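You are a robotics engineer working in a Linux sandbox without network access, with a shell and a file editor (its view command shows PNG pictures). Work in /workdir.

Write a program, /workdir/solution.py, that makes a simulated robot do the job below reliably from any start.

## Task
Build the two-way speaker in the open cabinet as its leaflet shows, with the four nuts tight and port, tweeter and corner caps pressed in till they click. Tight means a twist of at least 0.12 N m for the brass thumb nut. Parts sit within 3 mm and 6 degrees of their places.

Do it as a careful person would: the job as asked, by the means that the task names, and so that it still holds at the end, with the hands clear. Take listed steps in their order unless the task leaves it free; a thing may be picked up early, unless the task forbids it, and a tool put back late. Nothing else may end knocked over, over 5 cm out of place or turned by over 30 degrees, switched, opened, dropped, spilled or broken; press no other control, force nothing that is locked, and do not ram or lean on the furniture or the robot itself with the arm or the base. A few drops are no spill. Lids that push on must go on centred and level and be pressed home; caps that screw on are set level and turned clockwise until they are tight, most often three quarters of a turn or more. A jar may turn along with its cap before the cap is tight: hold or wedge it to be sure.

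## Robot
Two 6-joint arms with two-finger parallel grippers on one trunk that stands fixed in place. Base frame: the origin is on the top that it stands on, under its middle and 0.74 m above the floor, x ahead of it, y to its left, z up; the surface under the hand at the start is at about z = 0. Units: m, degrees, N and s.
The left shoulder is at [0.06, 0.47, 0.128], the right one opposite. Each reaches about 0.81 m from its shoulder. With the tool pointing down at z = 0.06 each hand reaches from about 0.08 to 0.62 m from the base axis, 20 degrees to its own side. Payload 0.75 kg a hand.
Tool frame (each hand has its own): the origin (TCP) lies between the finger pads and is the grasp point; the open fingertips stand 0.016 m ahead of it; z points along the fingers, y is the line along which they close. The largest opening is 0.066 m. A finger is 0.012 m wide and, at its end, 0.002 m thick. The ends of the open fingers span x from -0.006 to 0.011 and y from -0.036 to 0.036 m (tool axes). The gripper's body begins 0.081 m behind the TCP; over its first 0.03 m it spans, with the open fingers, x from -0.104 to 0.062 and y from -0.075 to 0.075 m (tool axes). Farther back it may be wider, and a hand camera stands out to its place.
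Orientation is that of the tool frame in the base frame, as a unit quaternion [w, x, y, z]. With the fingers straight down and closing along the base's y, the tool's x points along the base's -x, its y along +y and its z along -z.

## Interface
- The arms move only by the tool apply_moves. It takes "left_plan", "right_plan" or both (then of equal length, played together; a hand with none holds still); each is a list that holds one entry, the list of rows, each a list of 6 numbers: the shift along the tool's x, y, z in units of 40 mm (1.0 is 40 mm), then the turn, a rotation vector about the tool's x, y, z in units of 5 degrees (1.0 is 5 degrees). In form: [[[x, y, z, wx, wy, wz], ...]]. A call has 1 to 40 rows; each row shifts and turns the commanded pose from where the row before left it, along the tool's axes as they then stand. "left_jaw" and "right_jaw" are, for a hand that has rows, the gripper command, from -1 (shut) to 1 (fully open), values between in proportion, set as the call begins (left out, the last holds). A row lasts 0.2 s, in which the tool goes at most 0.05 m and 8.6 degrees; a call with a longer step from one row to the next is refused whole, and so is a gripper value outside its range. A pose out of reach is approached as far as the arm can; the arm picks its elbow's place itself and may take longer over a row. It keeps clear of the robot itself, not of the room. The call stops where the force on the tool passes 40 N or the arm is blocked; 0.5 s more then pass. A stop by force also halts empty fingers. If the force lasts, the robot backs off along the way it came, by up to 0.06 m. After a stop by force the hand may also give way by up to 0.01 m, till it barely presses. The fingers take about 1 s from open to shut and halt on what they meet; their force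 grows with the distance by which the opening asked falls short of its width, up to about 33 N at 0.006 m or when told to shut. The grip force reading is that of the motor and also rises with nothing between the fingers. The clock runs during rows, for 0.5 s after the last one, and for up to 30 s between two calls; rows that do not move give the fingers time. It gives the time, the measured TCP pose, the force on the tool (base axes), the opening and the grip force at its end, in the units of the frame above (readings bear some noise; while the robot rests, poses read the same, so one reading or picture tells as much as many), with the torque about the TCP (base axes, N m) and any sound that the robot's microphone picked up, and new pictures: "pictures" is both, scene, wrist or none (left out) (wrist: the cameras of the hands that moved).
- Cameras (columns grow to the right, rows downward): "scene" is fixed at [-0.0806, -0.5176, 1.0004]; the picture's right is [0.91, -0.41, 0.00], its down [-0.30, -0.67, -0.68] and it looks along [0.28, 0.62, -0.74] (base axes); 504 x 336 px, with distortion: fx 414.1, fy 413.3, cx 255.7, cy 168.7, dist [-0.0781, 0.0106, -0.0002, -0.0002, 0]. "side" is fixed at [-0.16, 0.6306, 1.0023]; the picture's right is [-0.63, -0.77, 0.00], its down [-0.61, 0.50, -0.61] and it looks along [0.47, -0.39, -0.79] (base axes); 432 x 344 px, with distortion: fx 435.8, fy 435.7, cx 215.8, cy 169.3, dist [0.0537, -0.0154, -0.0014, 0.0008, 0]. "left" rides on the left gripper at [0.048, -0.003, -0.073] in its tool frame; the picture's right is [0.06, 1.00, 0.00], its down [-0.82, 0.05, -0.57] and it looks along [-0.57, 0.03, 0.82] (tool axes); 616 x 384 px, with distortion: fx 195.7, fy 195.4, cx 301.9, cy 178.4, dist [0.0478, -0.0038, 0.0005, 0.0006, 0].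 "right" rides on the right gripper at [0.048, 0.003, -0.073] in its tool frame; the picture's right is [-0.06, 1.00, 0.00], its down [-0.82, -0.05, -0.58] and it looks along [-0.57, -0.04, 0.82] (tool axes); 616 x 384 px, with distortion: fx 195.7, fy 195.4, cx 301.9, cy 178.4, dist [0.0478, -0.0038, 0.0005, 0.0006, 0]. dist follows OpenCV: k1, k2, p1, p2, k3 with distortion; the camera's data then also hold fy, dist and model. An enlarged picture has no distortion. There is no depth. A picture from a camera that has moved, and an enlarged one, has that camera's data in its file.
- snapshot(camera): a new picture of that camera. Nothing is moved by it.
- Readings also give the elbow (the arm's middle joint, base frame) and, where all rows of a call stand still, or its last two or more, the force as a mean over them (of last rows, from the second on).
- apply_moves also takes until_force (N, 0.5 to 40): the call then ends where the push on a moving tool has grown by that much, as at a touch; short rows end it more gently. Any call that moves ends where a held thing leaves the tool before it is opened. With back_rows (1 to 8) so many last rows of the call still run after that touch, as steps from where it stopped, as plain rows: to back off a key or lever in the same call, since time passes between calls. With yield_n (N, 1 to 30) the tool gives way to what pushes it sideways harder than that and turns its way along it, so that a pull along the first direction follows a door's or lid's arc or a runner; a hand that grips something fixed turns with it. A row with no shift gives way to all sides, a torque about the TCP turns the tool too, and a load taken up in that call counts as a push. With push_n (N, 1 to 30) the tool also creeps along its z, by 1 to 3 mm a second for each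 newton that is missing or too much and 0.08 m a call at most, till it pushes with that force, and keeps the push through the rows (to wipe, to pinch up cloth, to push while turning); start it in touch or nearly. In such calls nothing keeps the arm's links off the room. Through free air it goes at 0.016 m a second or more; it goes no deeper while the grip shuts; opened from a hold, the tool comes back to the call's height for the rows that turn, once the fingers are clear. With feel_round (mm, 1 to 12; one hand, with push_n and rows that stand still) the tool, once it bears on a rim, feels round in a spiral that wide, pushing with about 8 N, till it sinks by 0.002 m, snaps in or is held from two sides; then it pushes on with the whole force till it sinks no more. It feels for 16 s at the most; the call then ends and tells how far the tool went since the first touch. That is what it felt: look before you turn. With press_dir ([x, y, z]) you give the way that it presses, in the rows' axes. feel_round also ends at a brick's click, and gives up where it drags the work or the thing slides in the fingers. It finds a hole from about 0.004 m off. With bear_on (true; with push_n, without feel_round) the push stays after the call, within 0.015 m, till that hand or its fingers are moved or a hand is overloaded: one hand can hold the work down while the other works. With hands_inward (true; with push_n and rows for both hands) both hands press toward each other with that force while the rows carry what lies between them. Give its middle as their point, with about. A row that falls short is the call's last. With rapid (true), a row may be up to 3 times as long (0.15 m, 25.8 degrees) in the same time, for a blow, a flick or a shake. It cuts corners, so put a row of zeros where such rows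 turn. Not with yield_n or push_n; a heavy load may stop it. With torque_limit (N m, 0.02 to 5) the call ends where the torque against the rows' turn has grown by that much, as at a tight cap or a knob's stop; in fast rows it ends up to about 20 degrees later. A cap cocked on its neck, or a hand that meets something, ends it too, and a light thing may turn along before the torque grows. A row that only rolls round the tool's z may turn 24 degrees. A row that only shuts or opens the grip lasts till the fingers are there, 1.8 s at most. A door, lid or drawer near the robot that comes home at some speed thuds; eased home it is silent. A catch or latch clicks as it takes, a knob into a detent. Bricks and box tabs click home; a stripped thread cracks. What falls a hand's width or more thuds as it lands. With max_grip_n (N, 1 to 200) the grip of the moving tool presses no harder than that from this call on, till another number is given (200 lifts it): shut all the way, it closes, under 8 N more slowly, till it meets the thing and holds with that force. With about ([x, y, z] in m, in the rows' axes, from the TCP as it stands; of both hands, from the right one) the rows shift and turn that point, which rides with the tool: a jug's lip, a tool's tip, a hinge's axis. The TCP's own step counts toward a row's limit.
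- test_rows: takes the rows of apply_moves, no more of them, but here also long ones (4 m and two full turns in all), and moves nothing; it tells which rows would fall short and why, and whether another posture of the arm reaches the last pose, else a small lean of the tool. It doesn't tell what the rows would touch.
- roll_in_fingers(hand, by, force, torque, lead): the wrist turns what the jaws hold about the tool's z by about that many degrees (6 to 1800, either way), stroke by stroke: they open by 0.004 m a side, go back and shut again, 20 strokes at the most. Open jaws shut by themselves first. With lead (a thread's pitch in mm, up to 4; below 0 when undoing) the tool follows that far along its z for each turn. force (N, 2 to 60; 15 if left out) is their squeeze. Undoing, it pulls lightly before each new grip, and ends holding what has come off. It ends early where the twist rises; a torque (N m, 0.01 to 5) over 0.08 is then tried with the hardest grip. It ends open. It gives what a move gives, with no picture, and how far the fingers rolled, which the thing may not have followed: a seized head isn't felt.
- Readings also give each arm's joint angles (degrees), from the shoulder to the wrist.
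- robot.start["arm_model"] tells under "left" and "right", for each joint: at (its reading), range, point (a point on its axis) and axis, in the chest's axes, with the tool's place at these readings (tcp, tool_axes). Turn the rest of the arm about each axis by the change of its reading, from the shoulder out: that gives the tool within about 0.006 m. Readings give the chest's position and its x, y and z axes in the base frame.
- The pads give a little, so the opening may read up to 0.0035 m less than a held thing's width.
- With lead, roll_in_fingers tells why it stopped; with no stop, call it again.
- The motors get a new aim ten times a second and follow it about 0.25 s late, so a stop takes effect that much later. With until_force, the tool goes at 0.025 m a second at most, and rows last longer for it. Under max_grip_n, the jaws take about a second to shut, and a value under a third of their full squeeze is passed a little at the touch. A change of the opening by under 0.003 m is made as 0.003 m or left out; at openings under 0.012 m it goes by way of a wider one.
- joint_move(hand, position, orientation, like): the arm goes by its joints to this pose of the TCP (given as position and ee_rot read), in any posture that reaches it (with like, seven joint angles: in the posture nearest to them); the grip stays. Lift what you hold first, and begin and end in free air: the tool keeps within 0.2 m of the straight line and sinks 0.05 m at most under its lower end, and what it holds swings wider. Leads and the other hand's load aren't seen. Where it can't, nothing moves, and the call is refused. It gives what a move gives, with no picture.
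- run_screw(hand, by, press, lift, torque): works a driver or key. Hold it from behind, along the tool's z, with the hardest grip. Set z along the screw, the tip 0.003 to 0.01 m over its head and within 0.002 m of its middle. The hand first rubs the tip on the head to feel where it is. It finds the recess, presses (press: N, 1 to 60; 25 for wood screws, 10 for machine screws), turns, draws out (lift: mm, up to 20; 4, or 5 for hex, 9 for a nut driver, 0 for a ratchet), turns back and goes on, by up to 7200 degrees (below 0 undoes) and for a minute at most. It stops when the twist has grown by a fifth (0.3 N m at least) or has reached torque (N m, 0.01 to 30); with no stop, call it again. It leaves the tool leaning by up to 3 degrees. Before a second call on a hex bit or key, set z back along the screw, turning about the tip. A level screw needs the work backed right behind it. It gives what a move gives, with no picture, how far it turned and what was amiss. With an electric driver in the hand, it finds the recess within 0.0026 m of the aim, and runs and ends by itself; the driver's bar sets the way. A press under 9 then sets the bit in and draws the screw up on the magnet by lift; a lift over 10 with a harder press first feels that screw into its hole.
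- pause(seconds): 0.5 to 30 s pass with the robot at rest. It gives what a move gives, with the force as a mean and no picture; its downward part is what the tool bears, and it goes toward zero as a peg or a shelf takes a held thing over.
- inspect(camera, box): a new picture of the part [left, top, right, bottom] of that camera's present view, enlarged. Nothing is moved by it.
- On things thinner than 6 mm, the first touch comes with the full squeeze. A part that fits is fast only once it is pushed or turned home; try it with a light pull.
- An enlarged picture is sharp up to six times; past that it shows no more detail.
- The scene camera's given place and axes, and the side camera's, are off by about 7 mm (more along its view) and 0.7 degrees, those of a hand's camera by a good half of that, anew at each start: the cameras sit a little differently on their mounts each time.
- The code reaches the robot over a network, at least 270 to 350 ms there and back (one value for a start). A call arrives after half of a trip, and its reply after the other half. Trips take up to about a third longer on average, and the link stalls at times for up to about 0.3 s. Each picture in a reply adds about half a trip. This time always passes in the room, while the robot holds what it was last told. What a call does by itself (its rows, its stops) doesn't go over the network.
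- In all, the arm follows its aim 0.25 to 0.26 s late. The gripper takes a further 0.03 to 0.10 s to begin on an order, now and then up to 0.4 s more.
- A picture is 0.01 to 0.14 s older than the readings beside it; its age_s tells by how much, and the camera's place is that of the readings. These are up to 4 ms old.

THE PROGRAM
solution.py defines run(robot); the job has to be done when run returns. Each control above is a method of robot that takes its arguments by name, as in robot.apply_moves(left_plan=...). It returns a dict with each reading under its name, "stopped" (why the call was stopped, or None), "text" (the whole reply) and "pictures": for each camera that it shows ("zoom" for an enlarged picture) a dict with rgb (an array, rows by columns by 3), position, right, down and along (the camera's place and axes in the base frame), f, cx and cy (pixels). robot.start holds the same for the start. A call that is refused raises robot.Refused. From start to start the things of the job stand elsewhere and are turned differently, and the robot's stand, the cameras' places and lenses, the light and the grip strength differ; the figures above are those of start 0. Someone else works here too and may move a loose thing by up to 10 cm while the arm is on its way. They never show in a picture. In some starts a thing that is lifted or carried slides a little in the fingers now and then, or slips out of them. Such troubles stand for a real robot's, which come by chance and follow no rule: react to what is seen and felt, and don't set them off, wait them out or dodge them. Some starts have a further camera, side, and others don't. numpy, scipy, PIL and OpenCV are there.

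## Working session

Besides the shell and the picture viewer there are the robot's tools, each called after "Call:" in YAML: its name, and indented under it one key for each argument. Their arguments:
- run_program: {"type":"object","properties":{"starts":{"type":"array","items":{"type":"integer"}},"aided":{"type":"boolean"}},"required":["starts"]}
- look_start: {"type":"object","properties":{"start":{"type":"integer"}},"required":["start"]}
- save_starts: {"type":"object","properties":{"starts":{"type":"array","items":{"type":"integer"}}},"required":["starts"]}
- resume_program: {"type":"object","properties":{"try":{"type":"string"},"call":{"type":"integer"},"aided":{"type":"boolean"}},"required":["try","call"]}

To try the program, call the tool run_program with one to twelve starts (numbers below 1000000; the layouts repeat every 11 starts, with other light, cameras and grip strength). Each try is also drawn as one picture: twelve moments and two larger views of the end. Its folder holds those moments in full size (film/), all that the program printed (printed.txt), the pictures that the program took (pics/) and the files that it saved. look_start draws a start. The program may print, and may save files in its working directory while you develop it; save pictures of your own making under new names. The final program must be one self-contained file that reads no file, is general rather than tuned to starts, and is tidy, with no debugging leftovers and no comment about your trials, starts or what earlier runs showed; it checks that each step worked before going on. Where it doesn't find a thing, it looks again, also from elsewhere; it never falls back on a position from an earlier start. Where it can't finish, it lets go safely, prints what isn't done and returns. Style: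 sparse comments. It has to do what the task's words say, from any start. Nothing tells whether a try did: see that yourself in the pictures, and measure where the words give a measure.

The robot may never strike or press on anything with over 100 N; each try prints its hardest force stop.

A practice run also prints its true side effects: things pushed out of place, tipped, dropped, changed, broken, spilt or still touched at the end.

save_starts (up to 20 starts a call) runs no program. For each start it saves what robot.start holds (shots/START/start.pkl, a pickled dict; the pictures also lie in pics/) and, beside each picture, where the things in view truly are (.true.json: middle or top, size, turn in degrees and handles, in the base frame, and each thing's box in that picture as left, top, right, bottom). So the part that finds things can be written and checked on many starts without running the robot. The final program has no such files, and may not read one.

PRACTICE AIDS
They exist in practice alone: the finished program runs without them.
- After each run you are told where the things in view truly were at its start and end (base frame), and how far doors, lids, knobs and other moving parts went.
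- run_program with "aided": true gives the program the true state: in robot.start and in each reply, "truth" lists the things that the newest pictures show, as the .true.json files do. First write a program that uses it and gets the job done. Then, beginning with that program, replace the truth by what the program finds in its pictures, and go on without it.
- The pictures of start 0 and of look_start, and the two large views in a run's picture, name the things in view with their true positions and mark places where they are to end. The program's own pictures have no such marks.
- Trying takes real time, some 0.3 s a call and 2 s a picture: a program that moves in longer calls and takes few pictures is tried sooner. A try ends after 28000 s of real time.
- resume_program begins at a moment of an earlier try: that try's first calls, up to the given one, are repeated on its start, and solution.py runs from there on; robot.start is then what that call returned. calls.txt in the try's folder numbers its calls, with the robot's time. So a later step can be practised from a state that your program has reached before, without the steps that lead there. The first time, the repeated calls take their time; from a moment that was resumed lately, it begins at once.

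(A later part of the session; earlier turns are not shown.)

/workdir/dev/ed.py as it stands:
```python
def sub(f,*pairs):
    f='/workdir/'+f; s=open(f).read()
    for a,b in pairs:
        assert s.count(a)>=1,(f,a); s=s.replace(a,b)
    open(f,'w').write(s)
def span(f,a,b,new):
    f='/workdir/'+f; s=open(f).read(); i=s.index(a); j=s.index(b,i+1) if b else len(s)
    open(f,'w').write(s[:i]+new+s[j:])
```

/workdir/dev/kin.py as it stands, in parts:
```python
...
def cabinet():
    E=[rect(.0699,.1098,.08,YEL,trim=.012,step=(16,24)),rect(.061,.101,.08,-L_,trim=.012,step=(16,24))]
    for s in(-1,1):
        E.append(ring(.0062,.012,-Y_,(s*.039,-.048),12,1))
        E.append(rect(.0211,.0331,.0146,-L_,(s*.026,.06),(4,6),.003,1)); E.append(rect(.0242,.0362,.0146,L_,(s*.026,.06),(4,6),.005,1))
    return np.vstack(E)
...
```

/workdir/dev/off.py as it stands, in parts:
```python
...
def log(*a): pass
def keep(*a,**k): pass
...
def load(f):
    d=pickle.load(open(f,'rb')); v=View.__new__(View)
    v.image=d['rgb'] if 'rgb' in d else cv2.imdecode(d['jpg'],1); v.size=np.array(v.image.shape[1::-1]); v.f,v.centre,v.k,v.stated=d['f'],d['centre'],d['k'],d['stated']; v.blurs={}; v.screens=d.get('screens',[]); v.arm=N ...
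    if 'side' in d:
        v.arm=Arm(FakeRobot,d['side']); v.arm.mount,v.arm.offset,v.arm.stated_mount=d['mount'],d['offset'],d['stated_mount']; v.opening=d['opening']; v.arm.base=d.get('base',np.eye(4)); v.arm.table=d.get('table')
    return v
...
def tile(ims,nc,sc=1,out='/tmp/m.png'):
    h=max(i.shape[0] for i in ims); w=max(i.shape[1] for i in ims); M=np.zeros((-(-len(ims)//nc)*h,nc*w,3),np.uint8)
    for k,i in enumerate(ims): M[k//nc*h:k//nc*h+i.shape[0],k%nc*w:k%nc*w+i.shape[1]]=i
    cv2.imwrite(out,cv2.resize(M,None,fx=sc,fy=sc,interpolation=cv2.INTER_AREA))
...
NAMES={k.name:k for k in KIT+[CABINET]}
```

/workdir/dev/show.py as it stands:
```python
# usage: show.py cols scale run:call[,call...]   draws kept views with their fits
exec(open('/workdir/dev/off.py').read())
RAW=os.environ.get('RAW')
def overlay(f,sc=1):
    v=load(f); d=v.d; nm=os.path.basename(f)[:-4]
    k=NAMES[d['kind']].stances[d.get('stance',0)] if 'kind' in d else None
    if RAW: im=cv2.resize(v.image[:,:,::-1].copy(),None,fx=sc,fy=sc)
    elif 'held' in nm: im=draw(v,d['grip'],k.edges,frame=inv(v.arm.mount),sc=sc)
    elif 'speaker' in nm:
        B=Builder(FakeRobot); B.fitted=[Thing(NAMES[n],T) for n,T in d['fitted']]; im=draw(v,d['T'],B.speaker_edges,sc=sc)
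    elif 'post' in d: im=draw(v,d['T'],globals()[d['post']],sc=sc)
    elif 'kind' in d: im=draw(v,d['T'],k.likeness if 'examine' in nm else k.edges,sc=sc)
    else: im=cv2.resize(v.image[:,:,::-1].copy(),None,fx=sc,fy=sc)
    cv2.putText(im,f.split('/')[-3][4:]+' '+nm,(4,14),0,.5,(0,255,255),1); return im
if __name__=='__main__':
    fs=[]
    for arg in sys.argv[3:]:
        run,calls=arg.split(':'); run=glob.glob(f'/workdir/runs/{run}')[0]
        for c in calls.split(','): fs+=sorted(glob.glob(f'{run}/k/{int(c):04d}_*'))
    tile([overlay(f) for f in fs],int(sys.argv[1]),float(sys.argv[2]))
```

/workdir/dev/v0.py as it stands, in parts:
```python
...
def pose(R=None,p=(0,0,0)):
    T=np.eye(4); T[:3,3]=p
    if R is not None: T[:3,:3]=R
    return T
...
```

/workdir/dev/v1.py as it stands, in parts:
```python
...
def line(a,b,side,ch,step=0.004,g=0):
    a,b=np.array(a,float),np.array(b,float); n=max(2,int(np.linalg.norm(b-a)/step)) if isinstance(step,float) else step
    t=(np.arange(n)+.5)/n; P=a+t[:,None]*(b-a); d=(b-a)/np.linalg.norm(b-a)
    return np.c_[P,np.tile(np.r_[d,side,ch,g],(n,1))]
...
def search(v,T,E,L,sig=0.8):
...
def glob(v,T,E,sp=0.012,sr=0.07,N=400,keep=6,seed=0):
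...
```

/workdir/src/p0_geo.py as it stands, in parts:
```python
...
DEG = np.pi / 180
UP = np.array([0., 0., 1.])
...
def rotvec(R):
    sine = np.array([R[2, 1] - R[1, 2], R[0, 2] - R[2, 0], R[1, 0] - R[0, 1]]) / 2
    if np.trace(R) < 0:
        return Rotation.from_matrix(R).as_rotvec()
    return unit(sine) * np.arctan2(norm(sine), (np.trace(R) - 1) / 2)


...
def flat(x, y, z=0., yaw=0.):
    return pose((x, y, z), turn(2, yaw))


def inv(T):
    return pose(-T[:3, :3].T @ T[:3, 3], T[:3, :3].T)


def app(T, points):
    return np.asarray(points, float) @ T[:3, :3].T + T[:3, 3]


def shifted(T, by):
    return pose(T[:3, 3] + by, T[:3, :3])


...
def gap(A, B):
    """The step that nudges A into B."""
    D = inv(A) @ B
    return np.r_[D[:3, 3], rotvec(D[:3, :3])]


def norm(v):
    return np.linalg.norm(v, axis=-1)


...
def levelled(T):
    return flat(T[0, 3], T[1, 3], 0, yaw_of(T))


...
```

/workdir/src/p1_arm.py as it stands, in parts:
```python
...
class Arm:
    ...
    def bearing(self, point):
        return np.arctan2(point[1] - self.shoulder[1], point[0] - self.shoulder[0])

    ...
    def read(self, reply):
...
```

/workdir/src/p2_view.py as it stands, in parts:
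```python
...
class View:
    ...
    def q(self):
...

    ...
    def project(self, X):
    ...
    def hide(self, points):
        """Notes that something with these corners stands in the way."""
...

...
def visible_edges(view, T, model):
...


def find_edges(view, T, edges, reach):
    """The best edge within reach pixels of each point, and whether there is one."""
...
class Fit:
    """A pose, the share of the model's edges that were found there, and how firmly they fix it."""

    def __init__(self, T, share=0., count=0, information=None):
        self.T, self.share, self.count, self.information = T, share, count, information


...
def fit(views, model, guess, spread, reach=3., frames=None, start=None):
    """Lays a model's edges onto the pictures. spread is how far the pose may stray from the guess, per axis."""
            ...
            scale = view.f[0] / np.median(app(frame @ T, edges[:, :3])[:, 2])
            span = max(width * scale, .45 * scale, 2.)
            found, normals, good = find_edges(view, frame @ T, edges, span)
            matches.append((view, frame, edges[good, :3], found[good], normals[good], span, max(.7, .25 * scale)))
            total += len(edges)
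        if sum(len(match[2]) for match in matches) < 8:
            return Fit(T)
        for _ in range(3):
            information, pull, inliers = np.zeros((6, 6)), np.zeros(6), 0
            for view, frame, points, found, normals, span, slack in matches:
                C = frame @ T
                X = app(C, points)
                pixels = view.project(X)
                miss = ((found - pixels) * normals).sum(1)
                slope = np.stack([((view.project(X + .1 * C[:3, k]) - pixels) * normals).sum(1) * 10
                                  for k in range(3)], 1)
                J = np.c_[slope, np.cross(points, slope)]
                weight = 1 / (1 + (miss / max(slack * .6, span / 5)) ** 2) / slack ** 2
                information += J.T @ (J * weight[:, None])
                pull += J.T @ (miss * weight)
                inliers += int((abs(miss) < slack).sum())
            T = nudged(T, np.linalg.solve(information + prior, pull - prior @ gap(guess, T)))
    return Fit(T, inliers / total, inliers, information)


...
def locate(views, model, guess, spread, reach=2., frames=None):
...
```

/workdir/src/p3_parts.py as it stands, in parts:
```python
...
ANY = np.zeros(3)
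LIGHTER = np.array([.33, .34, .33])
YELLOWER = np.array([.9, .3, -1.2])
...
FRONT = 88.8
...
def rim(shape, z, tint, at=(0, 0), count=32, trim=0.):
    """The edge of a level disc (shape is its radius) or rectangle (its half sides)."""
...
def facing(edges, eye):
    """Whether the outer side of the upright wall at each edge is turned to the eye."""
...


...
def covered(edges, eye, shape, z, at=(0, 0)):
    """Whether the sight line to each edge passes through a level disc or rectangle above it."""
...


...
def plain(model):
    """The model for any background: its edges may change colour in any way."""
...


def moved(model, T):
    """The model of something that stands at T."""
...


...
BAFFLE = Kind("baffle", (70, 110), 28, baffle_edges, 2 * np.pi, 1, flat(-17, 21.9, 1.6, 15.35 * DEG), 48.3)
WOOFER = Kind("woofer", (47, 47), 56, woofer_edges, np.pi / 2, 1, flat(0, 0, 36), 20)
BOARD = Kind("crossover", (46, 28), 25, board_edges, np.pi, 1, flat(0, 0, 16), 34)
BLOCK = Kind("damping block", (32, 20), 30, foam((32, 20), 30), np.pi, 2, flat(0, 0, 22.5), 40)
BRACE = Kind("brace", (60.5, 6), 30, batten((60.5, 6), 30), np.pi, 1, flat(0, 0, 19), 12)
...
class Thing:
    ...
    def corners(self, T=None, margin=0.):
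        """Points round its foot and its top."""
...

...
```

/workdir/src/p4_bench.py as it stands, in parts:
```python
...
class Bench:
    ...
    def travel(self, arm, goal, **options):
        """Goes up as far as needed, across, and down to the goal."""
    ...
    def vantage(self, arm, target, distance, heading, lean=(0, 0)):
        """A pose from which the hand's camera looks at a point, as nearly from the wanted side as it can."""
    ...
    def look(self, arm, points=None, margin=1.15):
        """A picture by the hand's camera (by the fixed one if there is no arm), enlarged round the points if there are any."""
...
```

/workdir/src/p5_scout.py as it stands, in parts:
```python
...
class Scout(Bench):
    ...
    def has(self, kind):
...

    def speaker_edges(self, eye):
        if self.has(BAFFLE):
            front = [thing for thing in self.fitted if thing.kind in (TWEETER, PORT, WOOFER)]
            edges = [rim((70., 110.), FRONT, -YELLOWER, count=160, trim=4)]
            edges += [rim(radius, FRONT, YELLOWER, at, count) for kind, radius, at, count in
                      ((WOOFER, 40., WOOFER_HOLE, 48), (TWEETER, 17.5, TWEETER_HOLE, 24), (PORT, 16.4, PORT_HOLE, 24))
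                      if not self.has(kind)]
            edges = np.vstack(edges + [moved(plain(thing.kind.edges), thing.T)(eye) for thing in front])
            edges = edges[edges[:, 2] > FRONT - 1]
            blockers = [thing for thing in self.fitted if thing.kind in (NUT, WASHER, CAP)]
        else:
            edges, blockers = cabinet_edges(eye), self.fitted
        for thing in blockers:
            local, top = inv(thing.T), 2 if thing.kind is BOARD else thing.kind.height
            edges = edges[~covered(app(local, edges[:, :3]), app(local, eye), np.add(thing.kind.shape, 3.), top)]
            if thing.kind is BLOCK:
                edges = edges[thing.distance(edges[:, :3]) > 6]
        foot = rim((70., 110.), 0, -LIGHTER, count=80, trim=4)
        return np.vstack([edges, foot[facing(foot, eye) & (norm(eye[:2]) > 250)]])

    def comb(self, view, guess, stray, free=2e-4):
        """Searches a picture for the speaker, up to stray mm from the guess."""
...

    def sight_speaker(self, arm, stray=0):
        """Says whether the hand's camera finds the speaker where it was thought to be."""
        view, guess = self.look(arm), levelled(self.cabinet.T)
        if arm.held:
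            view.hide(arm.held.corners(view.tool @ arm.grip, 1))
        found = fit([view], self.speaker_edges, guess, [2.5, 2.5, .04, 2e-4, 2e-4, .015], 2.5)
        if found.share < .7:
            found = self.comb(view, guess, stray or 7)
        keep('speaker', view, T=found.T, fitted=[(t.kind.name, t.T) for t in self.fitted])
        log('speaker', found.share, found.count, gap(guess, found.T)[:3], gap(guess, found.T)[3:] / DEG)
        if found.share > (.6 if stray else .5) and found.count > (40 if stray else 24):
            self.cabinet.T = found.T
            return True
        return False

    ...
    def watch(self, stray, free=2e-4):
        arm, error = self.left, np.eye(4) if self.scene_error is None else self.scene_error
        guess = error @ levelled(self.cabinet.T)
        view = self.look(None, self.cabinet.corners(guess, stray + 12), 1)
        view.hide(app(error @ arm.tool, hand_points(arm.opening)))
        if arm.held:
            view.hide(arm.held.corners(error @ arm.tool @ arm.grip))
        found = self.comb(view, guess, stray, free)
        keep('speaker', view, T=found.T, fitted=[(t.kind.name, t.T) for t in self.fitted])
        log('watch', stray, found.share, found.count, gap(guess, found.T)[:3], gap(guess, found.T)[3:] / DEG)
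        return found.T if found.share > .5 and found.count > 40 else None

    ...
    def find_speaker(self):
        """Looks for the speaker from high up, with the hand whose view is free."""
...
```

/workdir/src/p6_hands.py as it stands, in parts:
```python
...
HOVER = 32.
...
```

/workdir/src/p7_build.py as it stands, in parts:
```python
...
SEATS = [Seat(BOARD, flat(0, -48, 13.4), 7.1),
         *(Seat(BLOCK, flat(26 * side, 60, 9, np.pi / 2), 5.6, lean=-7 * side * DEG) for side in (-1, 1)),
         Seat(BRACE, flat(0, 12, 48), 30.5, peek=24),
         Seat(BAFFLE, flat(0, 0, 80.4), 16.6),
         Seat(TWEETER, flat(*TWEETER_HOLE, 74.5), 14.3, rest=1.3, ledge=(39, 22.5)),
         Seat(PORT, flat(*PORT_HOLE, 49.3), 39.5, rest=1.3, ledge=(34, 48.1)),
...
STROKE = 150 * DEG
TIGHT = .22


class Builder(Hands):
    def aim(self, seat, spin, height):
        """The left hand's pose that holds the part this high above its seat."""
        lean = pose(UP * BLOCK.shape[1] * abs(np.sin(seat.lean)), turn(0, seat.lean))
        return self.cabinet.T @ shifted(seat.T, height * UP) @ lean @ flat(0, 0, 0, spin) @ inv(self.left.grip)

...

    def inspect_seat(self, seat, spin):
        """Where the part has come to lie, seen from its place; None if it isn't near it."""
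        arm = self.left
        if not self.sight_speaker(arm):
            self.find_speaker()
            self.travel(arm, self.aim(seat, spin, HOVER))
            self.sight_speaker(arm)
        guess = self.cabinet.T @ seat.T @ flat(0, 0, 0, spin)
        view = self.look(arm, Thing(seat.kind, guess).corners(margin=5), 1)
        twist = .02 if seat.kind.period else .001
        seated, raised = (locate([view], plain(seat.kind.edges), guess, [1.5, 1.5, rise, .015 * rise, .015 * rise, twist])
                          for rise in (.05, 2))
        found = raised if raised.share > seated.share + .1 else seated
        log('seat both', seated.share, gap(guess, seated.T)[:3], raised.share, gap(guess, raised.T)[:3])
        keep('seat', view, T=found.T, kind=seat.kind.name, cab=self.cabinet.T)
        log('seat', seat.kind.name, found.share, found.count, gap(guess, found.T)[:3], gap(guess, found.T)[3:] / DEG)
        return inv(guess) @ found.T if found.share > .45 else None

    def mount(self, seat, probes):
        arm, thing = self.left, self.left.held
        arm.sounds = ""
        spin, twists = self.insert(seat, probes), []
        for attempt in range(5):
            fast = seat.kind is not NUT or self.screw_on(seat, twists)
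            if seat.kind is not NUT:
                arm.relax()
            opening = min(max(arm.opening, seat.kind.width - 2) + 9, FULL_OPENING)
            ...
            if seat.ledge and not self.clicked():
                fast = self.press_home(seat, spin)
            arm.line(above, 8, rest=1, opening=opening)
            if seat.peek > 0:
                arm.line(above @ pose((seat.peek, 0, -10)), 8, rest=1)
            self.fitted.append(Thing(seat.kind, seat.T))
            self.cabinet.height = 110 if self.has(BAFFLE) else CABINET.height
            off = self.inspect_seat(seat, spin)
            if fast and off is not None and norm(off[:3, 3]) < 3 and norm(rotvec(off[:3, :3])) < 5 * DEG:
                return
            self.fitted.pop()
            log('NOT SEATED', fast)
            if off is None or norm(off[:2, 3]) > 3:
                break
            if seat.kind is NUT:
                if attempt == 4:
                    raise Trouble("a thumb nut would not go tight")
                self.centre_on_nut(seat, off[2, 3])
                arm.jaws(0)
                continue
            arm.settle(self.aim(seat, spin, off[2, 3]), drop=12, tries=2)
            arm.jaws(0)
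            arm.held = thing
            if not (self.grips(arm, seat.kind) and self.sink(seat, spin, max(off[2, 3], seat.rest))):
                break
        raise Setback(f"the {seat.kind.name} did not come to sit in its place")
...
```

```bash
cd /workdir; grep -h -B7 SETBACK runs/028_start45/log.txt runs/028_start52/log.txt | cut -c1-170
cat > /tmp/t1.py <<'E'
exec(open('/workdir/dev/off.py').read())
import random
fs=sorted(glob.glob('/workdir/runs/028_*/k/*_speaker.pkl')); random.seed(1); random.shuffle(fs)
rng=np.random.default_rng(0); out=[]
for f in fs[:260]:
    v=load(f); d=v.d
    if not v.arm: continue
    B=Builder(FakeRobot); B.fitted=[Thing(NAMES[n],T) for n,T in d['fitted']]
    g=levelled(d['T']); a=fit([v],B.speaker_edges,g,[2.5,2.5,.04,2e-4,2e-4,.015],2.5)
    r=rng.uniform(20,100); th=rng.uniform(0,6.28); w=shifted(g,[r*np.cos(th),r*np.sin(th),0])
    b=fit([v],B.speaker_edges,w,[2.5,2.5,.04,2e-4,2e-4,.015],2.5); c=B.comb(v,w,7)
    out.append((B.has(BAFFLE),a.share,a.count,b.share,b.count,norm(gap(w,b.T)[:2]),c.share,c.count,norm(gap(g,c.T)[:2])))
o=np.array(out,float)
for h in (0,1):
    p=o[o[:,0]==h]; q=p[p[:,8]>5]
    print(h,len(p),'true',np.percentile(p[:,1],[0,2,10,50]),'wrong fit',np.percentile(p[:,3],[50,90,98,100]),'wrong comb',np.percentile(q[:,6],[50,90,98,100]))
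E
python3 /tmp/t1.py
```

```text
[557 1043s] held washer 0.92 35 [-0.09 -0.03  0.16] [0.03 0.17 0.  ]
[558 1043s] speaker 0.65 105 [ 0.42 -1.67 -0.02] [-0.   -0.    0.33]
[559 1043s] post 1.0 32 [-0.4  -0.32  0.  ]
[563 1051s]   settle [ 0.04  0.44 -1.18] [-0.07  0.03 -0.28  0.19  0.33 -0.42] [ 51.71  -9.03 120.1   -0.88  68.79  10.3 ]
[564 1054s] lower 9.6 [-2.2  -1.58  3.64] [1.5, -0.9, 13.9] 14.7
[564 1054s] not in
[568 1059s] held washer 0.97 36 [-1.38  0.07  0.9 ] [ 0.68 27.96 -0.07]
[568 1059s] SETBACK the washer hangs askew in the fingers
--
[338 643s] watch 119 0.48 125 [-0.75 -0.39  0.12] [-0.   -0.    0.08]
[340 653s] speaker 0.71 109 [0.04 0.01 0.  ] [-0.   -0.    0.01]
[342 657s] held tweeter 1.0 69 [ 0.01 -0.01 -0.03] [-0.02 -0.01 -0.  ]
[343 657s] speaker 0.4 38 [-0.58 -0.53  0.02] [-0.    0.    0.43]
[344 657s] watch 5 0.48 125 [-0.98 -0.1   0.  ] [-0.   -0.    0.08]
[345 657s] watch 119 0.52 134 [-0.51 -0.38  0.19] [-0.   -0.    0.13]
[347 666s] speaker 0.71 108 [ 0.41  0.47 -0.  ] [-0.   -0.   -0.12]
[347 666s] SETBACK the tweeter could not be lined up with its place
--
[388 742s] watch 119 0.47 122 [-0.46 -0.28  0.39] [-0.   -0.    0.08]
[390 752s] speaker 0.7 107 [ 0.07  0.07 -0.  ] [ 0.    0.   -0.05]
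[392 756s] held tweeter 1.0 69 [ 0.    0.01 -0.03] [ 0.03 -0.   -0.  ]
[393 756s] speaker 0.47 42 [ 0.02 -0.14  0.02] [-0.    0.    0.25]
[394 756s] watch 5 0.48 124 [-0.97 -0.07  0.  ] [-0.  -0.   0.1]
[395 756s] watch 119 0.49 128 [-0.51 -0.35  0.39] [ 0.   -0.    0.14]
[397 765s] speaker 0.7 108 [-0.2   0.08 -0.  ] [-0.   -0.    0.02]
[397 765s] SETBACK the tweeter could not be lined up with its place
0 52 true [0.78 0.78 0.86 0.97] wrong fit [0.09 0.18 0.25 0.3 ] wrong comb [0.24 0.57 0.76 0.77]
1 144 true [0.36 0.4  0.48 0.75] wrong fit [0.09 0.15 0.24 0.46] wrong comb [0.17 0.4  0.55 0.59]
```

```bash
cd /workdir; cat > dev/resid.py <<'E'
exec(open('/workdir/dev/off.py').read())
def resid(f,sc=1.6,model=None):
    v=load(f); d=v.d; B=Builder(FakeRobot); B.fitted=[Thing(NAMES[n],T) for n,T in d['fitted']]
    fo=fit([v],B.speaker_edges,levelled(d['T']) if v.arm else d['T'],[2.5,2.5,.04,2e-4,2e-4,.015],2.5)
    C=inv(v.eye)@fo.T; E=visible_edges(v,C,B.speaker_edges); scale=v.f[0]/np.median(app(C,E[:,:3])[:,2])
    found,n,good=find_edges(v,C,E,max(1.5*scale,3)); p=v.project(app(C,E[:,:3])); miss=((found-p)*n).sum(1)
    im=cv2.resize(v.image[:,:,::-1].copy(),None,fx=sc,fy=sc,interpolation=cv2.INTER_CUBIC)
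    for a,m,g,nn in zip(p,miss,good,n):
        c=(255,0,0) if not g else (0,255,0) if abs(m)<max(.7,.25*scale) else (0,0,255)
        A=tuple(int(x) for x in (a+.5)*sc); cv2.circle(im,A,2,c,-1)
        if g: cv2.line(im,A,tuple(int(x) for x in (a+.5+nn*m*6)*sc),c,1)
    cv2.putText(im,'%s %.2f'%(f[-22:],fo.share),(4,14),0,.5,(0,255,255),1); return im
if __name__=='__main__':
    fs=[]
    for arg in sys.argv[3:]:
        run,calls=arg.split(':')
        for c in calls.split(','): fs+=sorted(glob.glob(f'/workdir/runs/{run}/k/{int(c):04d}_speaker*'))
    tile([resid(f) for f in fs],int(sys.argv[1]),float(sys.argv[2]))
E
python3 dev/resid.py 2 .85 028_start52:343,344 028_start917:586 028_start41:299
```

```text
(no output)
```

View /tmp/m.png

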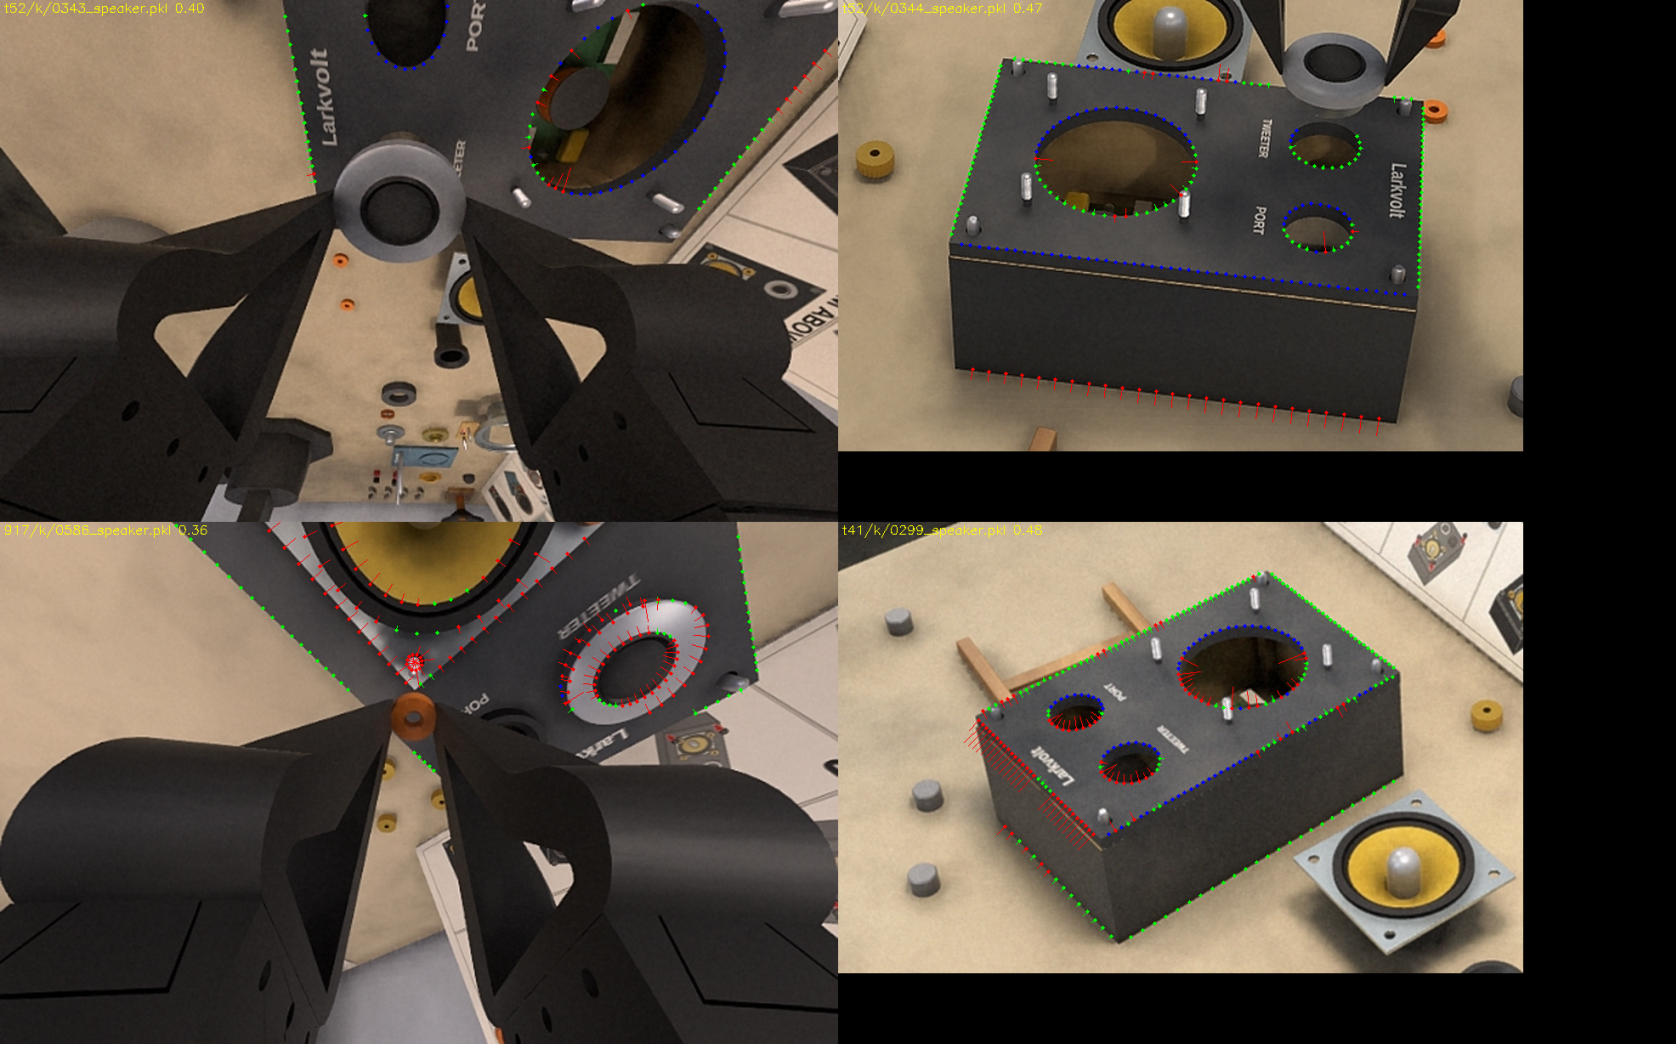

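```bash
cd /workdir; cp -r src src_w7; cat > /tmp/e1.py <<'E'
exec(open('/workdir/dev/ed.py').read())
sub('src/p5_scout.py',
('''            edges = [rim((70., 110.), FRONT, -YELLOWER, count=160, trim=4)]
            edges += [rim(radius, FRONT, YELLOWER, at, count) for kind, radius, at, count in
''','''            edges = [rim((70., 110.), FRONT, -YELLOWER - .3 * LIGHTER, count=160, trim=4)]
            edges[0][facing(edges[0], eye), 9:12] = ANY
            edges += [rim(radius, FRONT, ANY, at, count) for kind, radius, at, count in
'''))
sub('src/p2_view.py',
('''                inliers += int((abs(miss) < slack).sum())
''','''                inliers += int((abs(miss) < slack).sum())
                near += int((abs(miss) < 2.2 * slack).sum())
'''),
('information, pull, inliers = np.zeros((6, 6)), np.zeros(6), 0','information, pull, inliers, near = np.zeros((6, 6)), np.zeros(6), 0, 0'),
('return Fit(T, inliers / total, inliers, information)','return Fit(T, inliers / total, inliers, information, near / total)'),
('''    """A pose, the share of the model's edges that were found there, and how firmly they fix it."""

    def __init__(self, T, share=0., count=0, information=None):
        self.T, self.share, self.count, self.information = T, share, count, information
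''','''    """A pose, the share of the model's edges that were found there (rough: or close by), and how firmly they fix it."""

    def __init__(self, T, share=0., count=0, information=None, rough=0.):
        self.T, self.share, self.count, self.information, self.rough = T, share, count, information, rough
'''))
E
python3 /tmp/e1.py
cat > /tmp/t1.py <<'E'
exec(open('/workdir/dev/off.py').read())
import random
fs=sorted(glob.glob('/workdir/runs/028_*/k/*_speaker.pkl')); random.seed(1); random.shuffle(fs)
rng=np.random.default_rng(0); out=[]; names=[]
for f in fs[:420]:
    v=load(f); d=v.d
    B=Builder(FakeRobot); B.fitted=[Thing(NAMES[n],T) for n,T in d['fitted']]
    g=levelled(d['T']) if v.arm else d['T']; a=fit([v],B.speaker_edges,shifted(g,np.r_[rng.normal(size=2),0]),[2.5,2.5,.04,2e-4,2e-4,.015],2.5)
    r=rng.uniform(20,100); th=rng.uniform(0,6.28); w=shifted(g,[r*np.cos(th),r*np.sin(th),0])
    c=B.comb(v,w,7)
    out.append((B.has(BAFFLE)+2*(not v.arm),a.share,a.rough,c.share,c.rough,norm(gap(g,c.T)[:2]),norm(gap(g,a.T)[:2]))); names.append(f)
o=np.array(out,float)
for h in range(4):
    p=o[o[:,0]==h]; q=p[p[:,5]>5]; P=np.percentile
    print(h,len(p),'true',P(p[:,1],[0,2,10,50]),P(p[:,2],[0,2,10,50]),'wrong',P(q[:,3],[50,90,98,100]),P(q[:,4],[50,90,98,100]),'shift',P(p[:,6],[50,90,100]))
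for k in np.argsort(-o[:,6])[:5]: print(names[k][14:],o[k])
E
python3 /tmp/t1.py
```

```text
0 88 true [0.69 0.76 0.86 0.97] [0.83 0.89 0.93 1.  ] wrong [0.29 0.7  0.89 0.97] [0.35 0.75 0.91 0.97] shift [0.   0.02 1.99]
1 236 true [0.32 0.39 0.49 0.78] [0.42 0.69 0.77 0.94] wrong [0.21 0.4  0.58 0.65] [0.34 0.52 0.61 0.73] shift [0.03 0.39 3.02]
2 27 true [0.61 0.7  0.86 0.95] [0.76 0.81 0.91 0.96] wrong [0.29 0.5  0.67 0.79] [0.33 0.56 0.7  0.81] shift [0.01 0.02 0.04]
3 69 true [0.59 0.68 0.78 0.85] [0.78 0.87 0.95 0.98] wrong [0.25 0.39 0.45 0.5 ] [0.36 0.58 0.61 0.64] shift [0.23 0.37 0.7 ]
028_start917/k/0712_speaker.pkl [ 1.    0.39  0.6   0.36  0.48 37.63  3.02]
028_start902/k/0995_speaker.pkl [ 1.    0.32  0.42  0.41  0.52 14.52  3.  ]
028_start902/k/0521_speaker.pkl [ 1.    0.44  0.55  0.15  0.29 59.69  2.42]
028_start45/k/0105_speaker.pkl [ 0.    0.69  0.83  0.15  0.21 49.68  1.99]
028_start902/k/0807_speaker.pkl [ 1.    0.42  0.67  0.19  0.27 72.09  1.61]
```

```bash
cd /workdir; cat > /tmp/t2.py <<'E'
exec(open('/workdir/dev/off.py').read())
for r in ('902','917','52','40','44'):
  fs=sorted(glob.glob(f'/workdir/runs/028_start{r}/k/*_speaker.pkl')); o=[]
  for f in fs[::2][:40]:
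    v=load(f); d=v.d
    if not v.arm: continue
    B=Builder(FakeRobot); B.fitted=[Thing(NAMES[n],T) for n,T in d['fitted']]
    if not B.has(WOOFER): continue
    g=levelled(d['T']); a=fit([v],B.speaker_edges,g,[2.5,2.5,.04,2e-4,2e-4,.015],2.5)
    top=g@pose(UP*FRONT)
    b=fit([v],moved(B.speaker_edges,pose(-UP*FRONT)),top,[2.5,2.5,1.5,.01,.01,.015],2.5)
    x=gap(top,b.T); o.append((a.share,b.share,*x[:3],*(x[3:]/DEG)))
  o=np.array(o); print(r,len(o),'mean',o.mean(0),'\n   sd',o.std(0),'\n  min',o.min(0),'\n  max',o.max(0))
E
python3 /tmp/t2.py; grep -h "speaker\|watch" runs/02[68]*/log.txt | python3 -c "
import sys,re
for l in sys.stdin:
    m=re.search(r'(speaker|watch \d+) ([\d.]+) \d+ \[\s*([-\d.]+)\s+([-\d.]+)',l)
    if m and 'watch 51' not in l and float(m[2])>.5 and abs(float(m[3]))+abs(float(m[4]))>8: print(l.strip())
"
```

```text
902 14 mean [ 0.83  0.9  -0.05  0.04  0.06  0.21 -0.15  0.01] 
   sd [0.08 0.07 0.3  0.36 0.56 0.39 0.36 0.2 ] 
  min [ 0.7   0.75 -0.68 -0.27 -1.21 -0.11 -0.76 -0.27] 
  max [0.98 1.   0.73 1.18 1.17 0.96 0.6  0.44]
917 19 mean [ 0.63  0.74 -0.2   0.22 -0.16 -0.45 -0.29  0.08] 
   sd [0.19 0.2  0.24 0.15 0.92 0.31 0.6  0.13] 
  min [ 0.37  0.44 -0.68 -0.01 -1.21 -1.05 -0.97 -0.19] 
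  max [0.88 0.97 0.19 0.52 2.4  0.35 0.78 0.35]
52 9 mean [ 0.66  0.8   0.26  0.3   0.15 -0.32  0.64 -0.14] 
   sd [0.06 0.1  0.25 0.21 0.86 0.32 0.26 0.35] 
  min [ 0.61  0.57 -0.08  0.04 -1.1  -0.92  0.29 -0.88] 
  max [0.79 0.95 0.68 0.66 1.76 0.25 1.05 0.29]
40 13 mean [ 0.81  0.87  0.05  0.07  0.01 -0.09 -0.12 -0.03] 
   sd [0.1  0.08 0.13 0.08 0.54 0.25 0.35 0.1 ] 
  min [ 0.67  0.74 -0.09 -0.04 -0.59 -0.49 -0.61 -0.2 ] 
  max [1.   1.   0.42 0.26 1.16 0.41 0.56 0.18]
44 13 mean [ 0.83  0.87  0.08  0.01 -0.12 -0.02  0.03 -0.02] 
   sd [0.1  0.08 0.17 0.22 0.52 0.23 0.25 0.13] 
  min [ 0.69  0.7  -0.1  -0.38 -1.6  -0.35 -0.49 -0.32] 
  max [0.99 0.99 0.55 0.63 0.45 0.61 0.62 0.2 ]
[629 1731s] speaker 1.0 45 [ 97.54 113.03   0.  ] [ -0.     0.   -20.65]
[674 1855s] speaker 0.87 128 [ 65.18 -21.46  -0.  ] [ -0.    -0.   -10.07]
[1047 1963s] speaker 0.58 85 [-22.66  -5.47   0.01] [-0.    0.   -2.27]
[1065 1990s] speaker 0.6 104 [-11.05  -4.22   0.02] [-0.    0.   -1.54]
```

```bash
cd /workdir; cat > /tmp/e2.py <<'E'
exec(open('/workdir/dev/ed.py').read())
sub('src/p5_scout.py',
("if found.share > (.6 if stray else .5) and found.count > (40 if stray else 24):","if found.rough > (.55 if self.has(BAFFLE) and not stray else .7) and found.count > (40 if stray else 24):"),
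("log('speaker', found.share, found.count,","log('speaker', found.share, found.rough, found.count,"),
("log('watch', stray, found.share, found.count,","log('watch', stray, found.share, found.rough, found.count,"),
("return found.T if found.share > .5 and found.count > 40 else None","return found.T if found.rough > .68 and found.count > 40 else None"))
span('src/p7_build.py','    def inspect_seat(','    def mount(','''    def seated_edges(self, seat, spin):
        """The edges of a part in its place, less those that the cabinet's walls hide."""
        T = seat.T @ flat(0, 0, 0, spin)

        def model(eye):
            edges = plain(seat.kind.edges)(eye)
            return edges if self.has(BAFFLE) else edges[covered(app(T, edges[:, :3]), app(T, eye), (57, 97), 80)]
        return model

    def sight_seat(self, seat, spin):
        """Where the part has come to lie, seen from its place; None if it isn't seen near it."""
        guess = self.cabinet.T @ seat.T @ flat(0, 0, 0, spin)
        view = self.look(self.left, Thing(seat.kind, guess).corners(margin=5), 1)
        model, twist = self.seated_edges(seat, spin), .02 if seat.kind.period else .001
        seated, raised = (locate([view], model, guess, [1.5, 1.5, rise, .015 * rise, .015 * rise, twist]) for rise in (.05, 2))
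        found = raised if raised.share > seated.share + .1 else seated
        log('seat both', seated.share, gap(guess, seated.T)[:3], raised.share, gap(guess, raised.T)[:3])
        keep('seat', view, T=found.T, kind=seat.kind.name, cab=self.cabinet.T, spin=spin)
        log('seat', seat.kind.name, found.share, found.count, gap(guess, found.T)[:3], gap(guess, found.T)[3:] / DEG)
        off = gap(guess, found.T)
        return off if found.share > .45 and norm(off[:2]) < 3 else None

    def inspect_seat(self, seat, spin):
        """Looks at a part that has been let go: from where the hand is and, if it doesn't seem to sit, from elsewhere."""
        arm, off, start = self.left, None, self.left.tool
        for turned in (None, 0, 1.3):
            top = app(self.cabinet.T @ seat.T, UP * seat.kind.height)
            if turned is not None:
                T = self.vantage(arm, top, 140 + 1.5 * np.max(seat.kind.shape), arm.bearing(top) + turned)
                if T is None:
                    continue
                self.travel(arm, T)
            if self.sight_speaker(arm):
                off = self.sight_seat(seat, spin)
            else:
                self.find_speaker()
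            if off is not None and (sits(off) or turned is not None):
                break
        return off

''')
sub('src/p7_build.py',
('''            if fast and off is not None and norm(off[:3, 3]) < 3 and norm(rotvec(off[:3, :3])) < 5 * DEG:
                return
            self.fitted.pop()
            log('NOT SEATED', fast)
            if off is None or norm(off[:2, 3]) > 3:
                break
''','''            if fast and off is not None and sits(off):
                return
            self.fitted.pop()
            log('NOT SEATED', fast)
            if off is None:
                break
            if norm(gap(arm.tool, above)) > 5:
                self.travel(arm, self.aim(seat, spin, HOVER))
'''),
('off[2, 3]','off[2]'),
("arm, off, start = self.left, None, self.left.tool","arm, off = self.left, None"),
('''TIGHT = .22

''','''TIGHT = .22


def sits(off):
    return norm(off[:3]) < 3 and norm(off[3:]) < 5 * DEG

'''))
E
python3 /tmp/e2.py
cat > /tmp/t3.py <<'E'
exec(open('/workdir/dev/off.py').read())
for f in sorted(glob.glob('/workdir/runs/028_*/k/*_seat.pkl')):
    v=load(f); d=v.d; k=NAMES[d['kind']]
    if k not in (BOARD,BLOCK,BRACE): continue
    B=Builder(FakeRobot); B.cabinet.T=d['cab']; B.look=lambda *a: v
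    seat,spin=min(((s,p) for s in SEATS if s.kind is k for p in (0,np.pi)),key=lambda sp:norm(gap(d['cab']@sp[0].T@flat(0,0,0,sp[1]),d['T'])*[1,1,1,30,30,30]))
    L=[]; log=lambda *a: L.append(a)
    off=B.sight_seat(seat,spin)
    if k is BRACE or off is None or L[-1][2]<.7 or norm(off[:3])>1.8: print(f[18:-9],k.name,round(L[-1][2],2),L[-1][3],L[-1][4],L[-1][5])
E
python3 /tmp/t3.py
```

```text
start40/k/0239 brace 0.91 59 [-0.18 -0.21 -0.  ] [0.   0.   0.12]
start41/k/0231 brace 0.97 62 [-0.34  0.1   0.  ] [-0.01  0.   -0.23]
start44/k/0209 brace 0.83 54 [-0.17 -0.41  0.  ] [0.   0.   0.08]
start45/k/0165 damping block 0.94 49 [ 1.7  -0.4  -2.81] [ 0.36  0.86 -0.06]
start45/k/0210 brace 0.95 62 [-0.32  0.64  0.  ] [-0.01  0.   -0.03]
start48/k/0214 brace 0.86 56 [-0.15  0.03  0.  ] [ 0.   -0.    0.34]
start49/k/0346 brace 0.86 56 [-0.03 -0.41  0.  ] [ 0.    0.   -0.01]
start51/k/0218 brace 0.91 59 [ 0.06 -0.05  0.  ] [0.   0.   0.04]
start52/k/0265 brace 0.89 58 [0.01 0.58 0.  ] [-0.    0.   -0.05]
start902/k/0186 brace 0.87 53 [0.   0.71 0.01] [-0.02  0.   -0.09]
start909/k/0251 brace 0.85 53 [-0.   -0.11  0.  ] [ 0.    0.   -0.06]
start917/k/0214 brace 0.9 56 [ 0.    0.28 -0.  ] [ 0.    0.   -0.07]
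start919/k/0143 damping block 0.94 49 [ 1.63 -1.18 -0.57] [-2.04 -0.73  0.15]
start919/k/0253 brace 0.8 51 [-0.15  0.84  0.  ] [-0.01  0.   -0.11]
```

```bash
cd /workdir; python3 - <<'E'
exec(open('/workdir/dev/ed.py').read())
sub('src/p7_build.py',("found = raised if raised.share > seated.share + .1 else seated","found = raised if raised.share > seated.share + .1 and raised.T[2, 3] > guess[2, 3] else seated"))
E
ls runs/028_start51 runs/028_start51/st | tr '\n' ' '; cat dev/drop.py dev/part.py
```

```text
runs/028_start51: calls.txt film.png k log.txt printed.txt solution.py def main(robot):
    import copy
    B = Builder(robot); B.prepare(); save_state(B, 'survey')
    rnd = np.random.default_rng(int(robot.start['left_position'][1] * 1e4 + robot.start['right_position'][2] * 1e7) % 100000)
    kinds = [NUT, CAP, BRACE, PORT, TWEETER, BLOCK]
    order = [kinds[i] for i in rnd.permutation(6)]
    order = [BRACE] + [k for k in order if k is not BRACE] + [PORT, CAP, BRACE, NUT]
    arm = B.left
    for kind in order:
        if _N['calls'] > 800: break
        try:
            B.upset.discard(kind)
            B.seat_ways = [(s, 0.) for s in kind.turns()]
            B.fetch(kind)
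            others = B.loose(kind); count = kind.count; kind.count = 1
            decoy = copy.copy(kind); decoy.part = decoy
            for t in others: t.kind = decoy
            # a roomy place, the hand tipped the other way
            grid = lattice((200, -40), (480, 500), 20).reshape(-1, 3)
            room = np.minimum(B.room(grid + 4 * UP, B.things + B.rests), B.cabinet.distance(grid + 4 * UP) - 40)
            pitch, h = rnd.uniform(28, 42) * DEG, rnd.uniform(45, 80) + kind.height / 2
            T = None
            for k in np.argsort(-room)[:60]:
                for yaw in rnd.permutation(12) * 30 * DEG:
                    U = pose(grid[k] + UP * (h + 16), downward(yaw) @ turn(0, pitch + (kind is BLOCK) * .25))
                    if T is None and arm.reaches(U, 5 * DEG) and B.clearance(arm, [U], 66) > 5: T = U
            B.travel(arm, T)
            arm.jaws(66); arm.held = None
            robot.pause(seconds=1.)
            log('DROPPED', kind.name, T[:3, 3], pitch / DEG)
            c0 = _N['calls']
            B.seat_ways = [(s, 0.) for s in kind.turns()]
            try:
                B.search(kind, T[:3, 3])
                B.fetch(kind)
                log('RIGHTED', kind.name, _N['calls'] - c0)
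                B.set_down(arm)
                B.examine(B.loose(kind)[0])
            finally:
                kind.count = count
                for t in others: t.kind = kind
        except Trouble as t:
            log('TROUBLE', kind.name, t)
            try: B.recover()
            except Trouble as t: log('TROUBLE2', t)
        save_state(B, 'drop')
    B.withdraw(B.left); B.withdraw(B.right)
def main(robot):
    f, n = open('/workdir/dev/resume.txt').read().split()
    B = resumed(robot, f)
    try:
        for seat in SEATS[len(B.fitted):int(n)]:
            B.install(seat); save_state(B, seat.kind.name.split()[-1])
        print('DONE')
    except Trouble as t:
        log('TROUBLE', t); print('TROUBLE', len(B.fitted), t)
    B.withdraw(B.left); B.withdraw(B.right)
```

```bash
cd /workdir; ls -d runs/02[68]*/st | tr '\n' ' '; ls runs/028_start51/k | wc -l; du -sh runs/028_start51; df -h /workdir | tail -1; ls runs/028_start41/k | awk '$1>"0343" && $1<"0400"' | tr '\n' ' '; RAW=1 python3 dev/show.py 2 1 028_start41:345,355
```

```text
runs/026_start40/st runs/026_start41/st runs/026_start42/st runs/026_start43/st runs/026_start44/st runs/026_start45/st runs/026_start46/st runs/026_start47/st runs/026_start48/st runs/026_start49/st runs/026_start50/st runs/028_start45/st runs/028_start49/st 211
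61M	runs/028_start51
/dev/vda        252G  5.7G   76G   8% /
0345_s.pkl 0347_examine.pkl 0350_examine.pkl 0353_examine.pkl 0355_examine.pkl 0358_examine.pkl 0361_examine.pkl 0363_s.pkl 0365_examine.pkl 0368_examine.pkl 0371_examine.pkl 0373_examine.pkl 0376_examine.pkl 0379_examine.pkl 0381_s.pkl 0383_examine.pkl 0386_examine.pkl 0389_examine.pkl 0391_examine.pkl 0394_examine.pkl 0397_examine.pkl 0399_examine.pkl 
```

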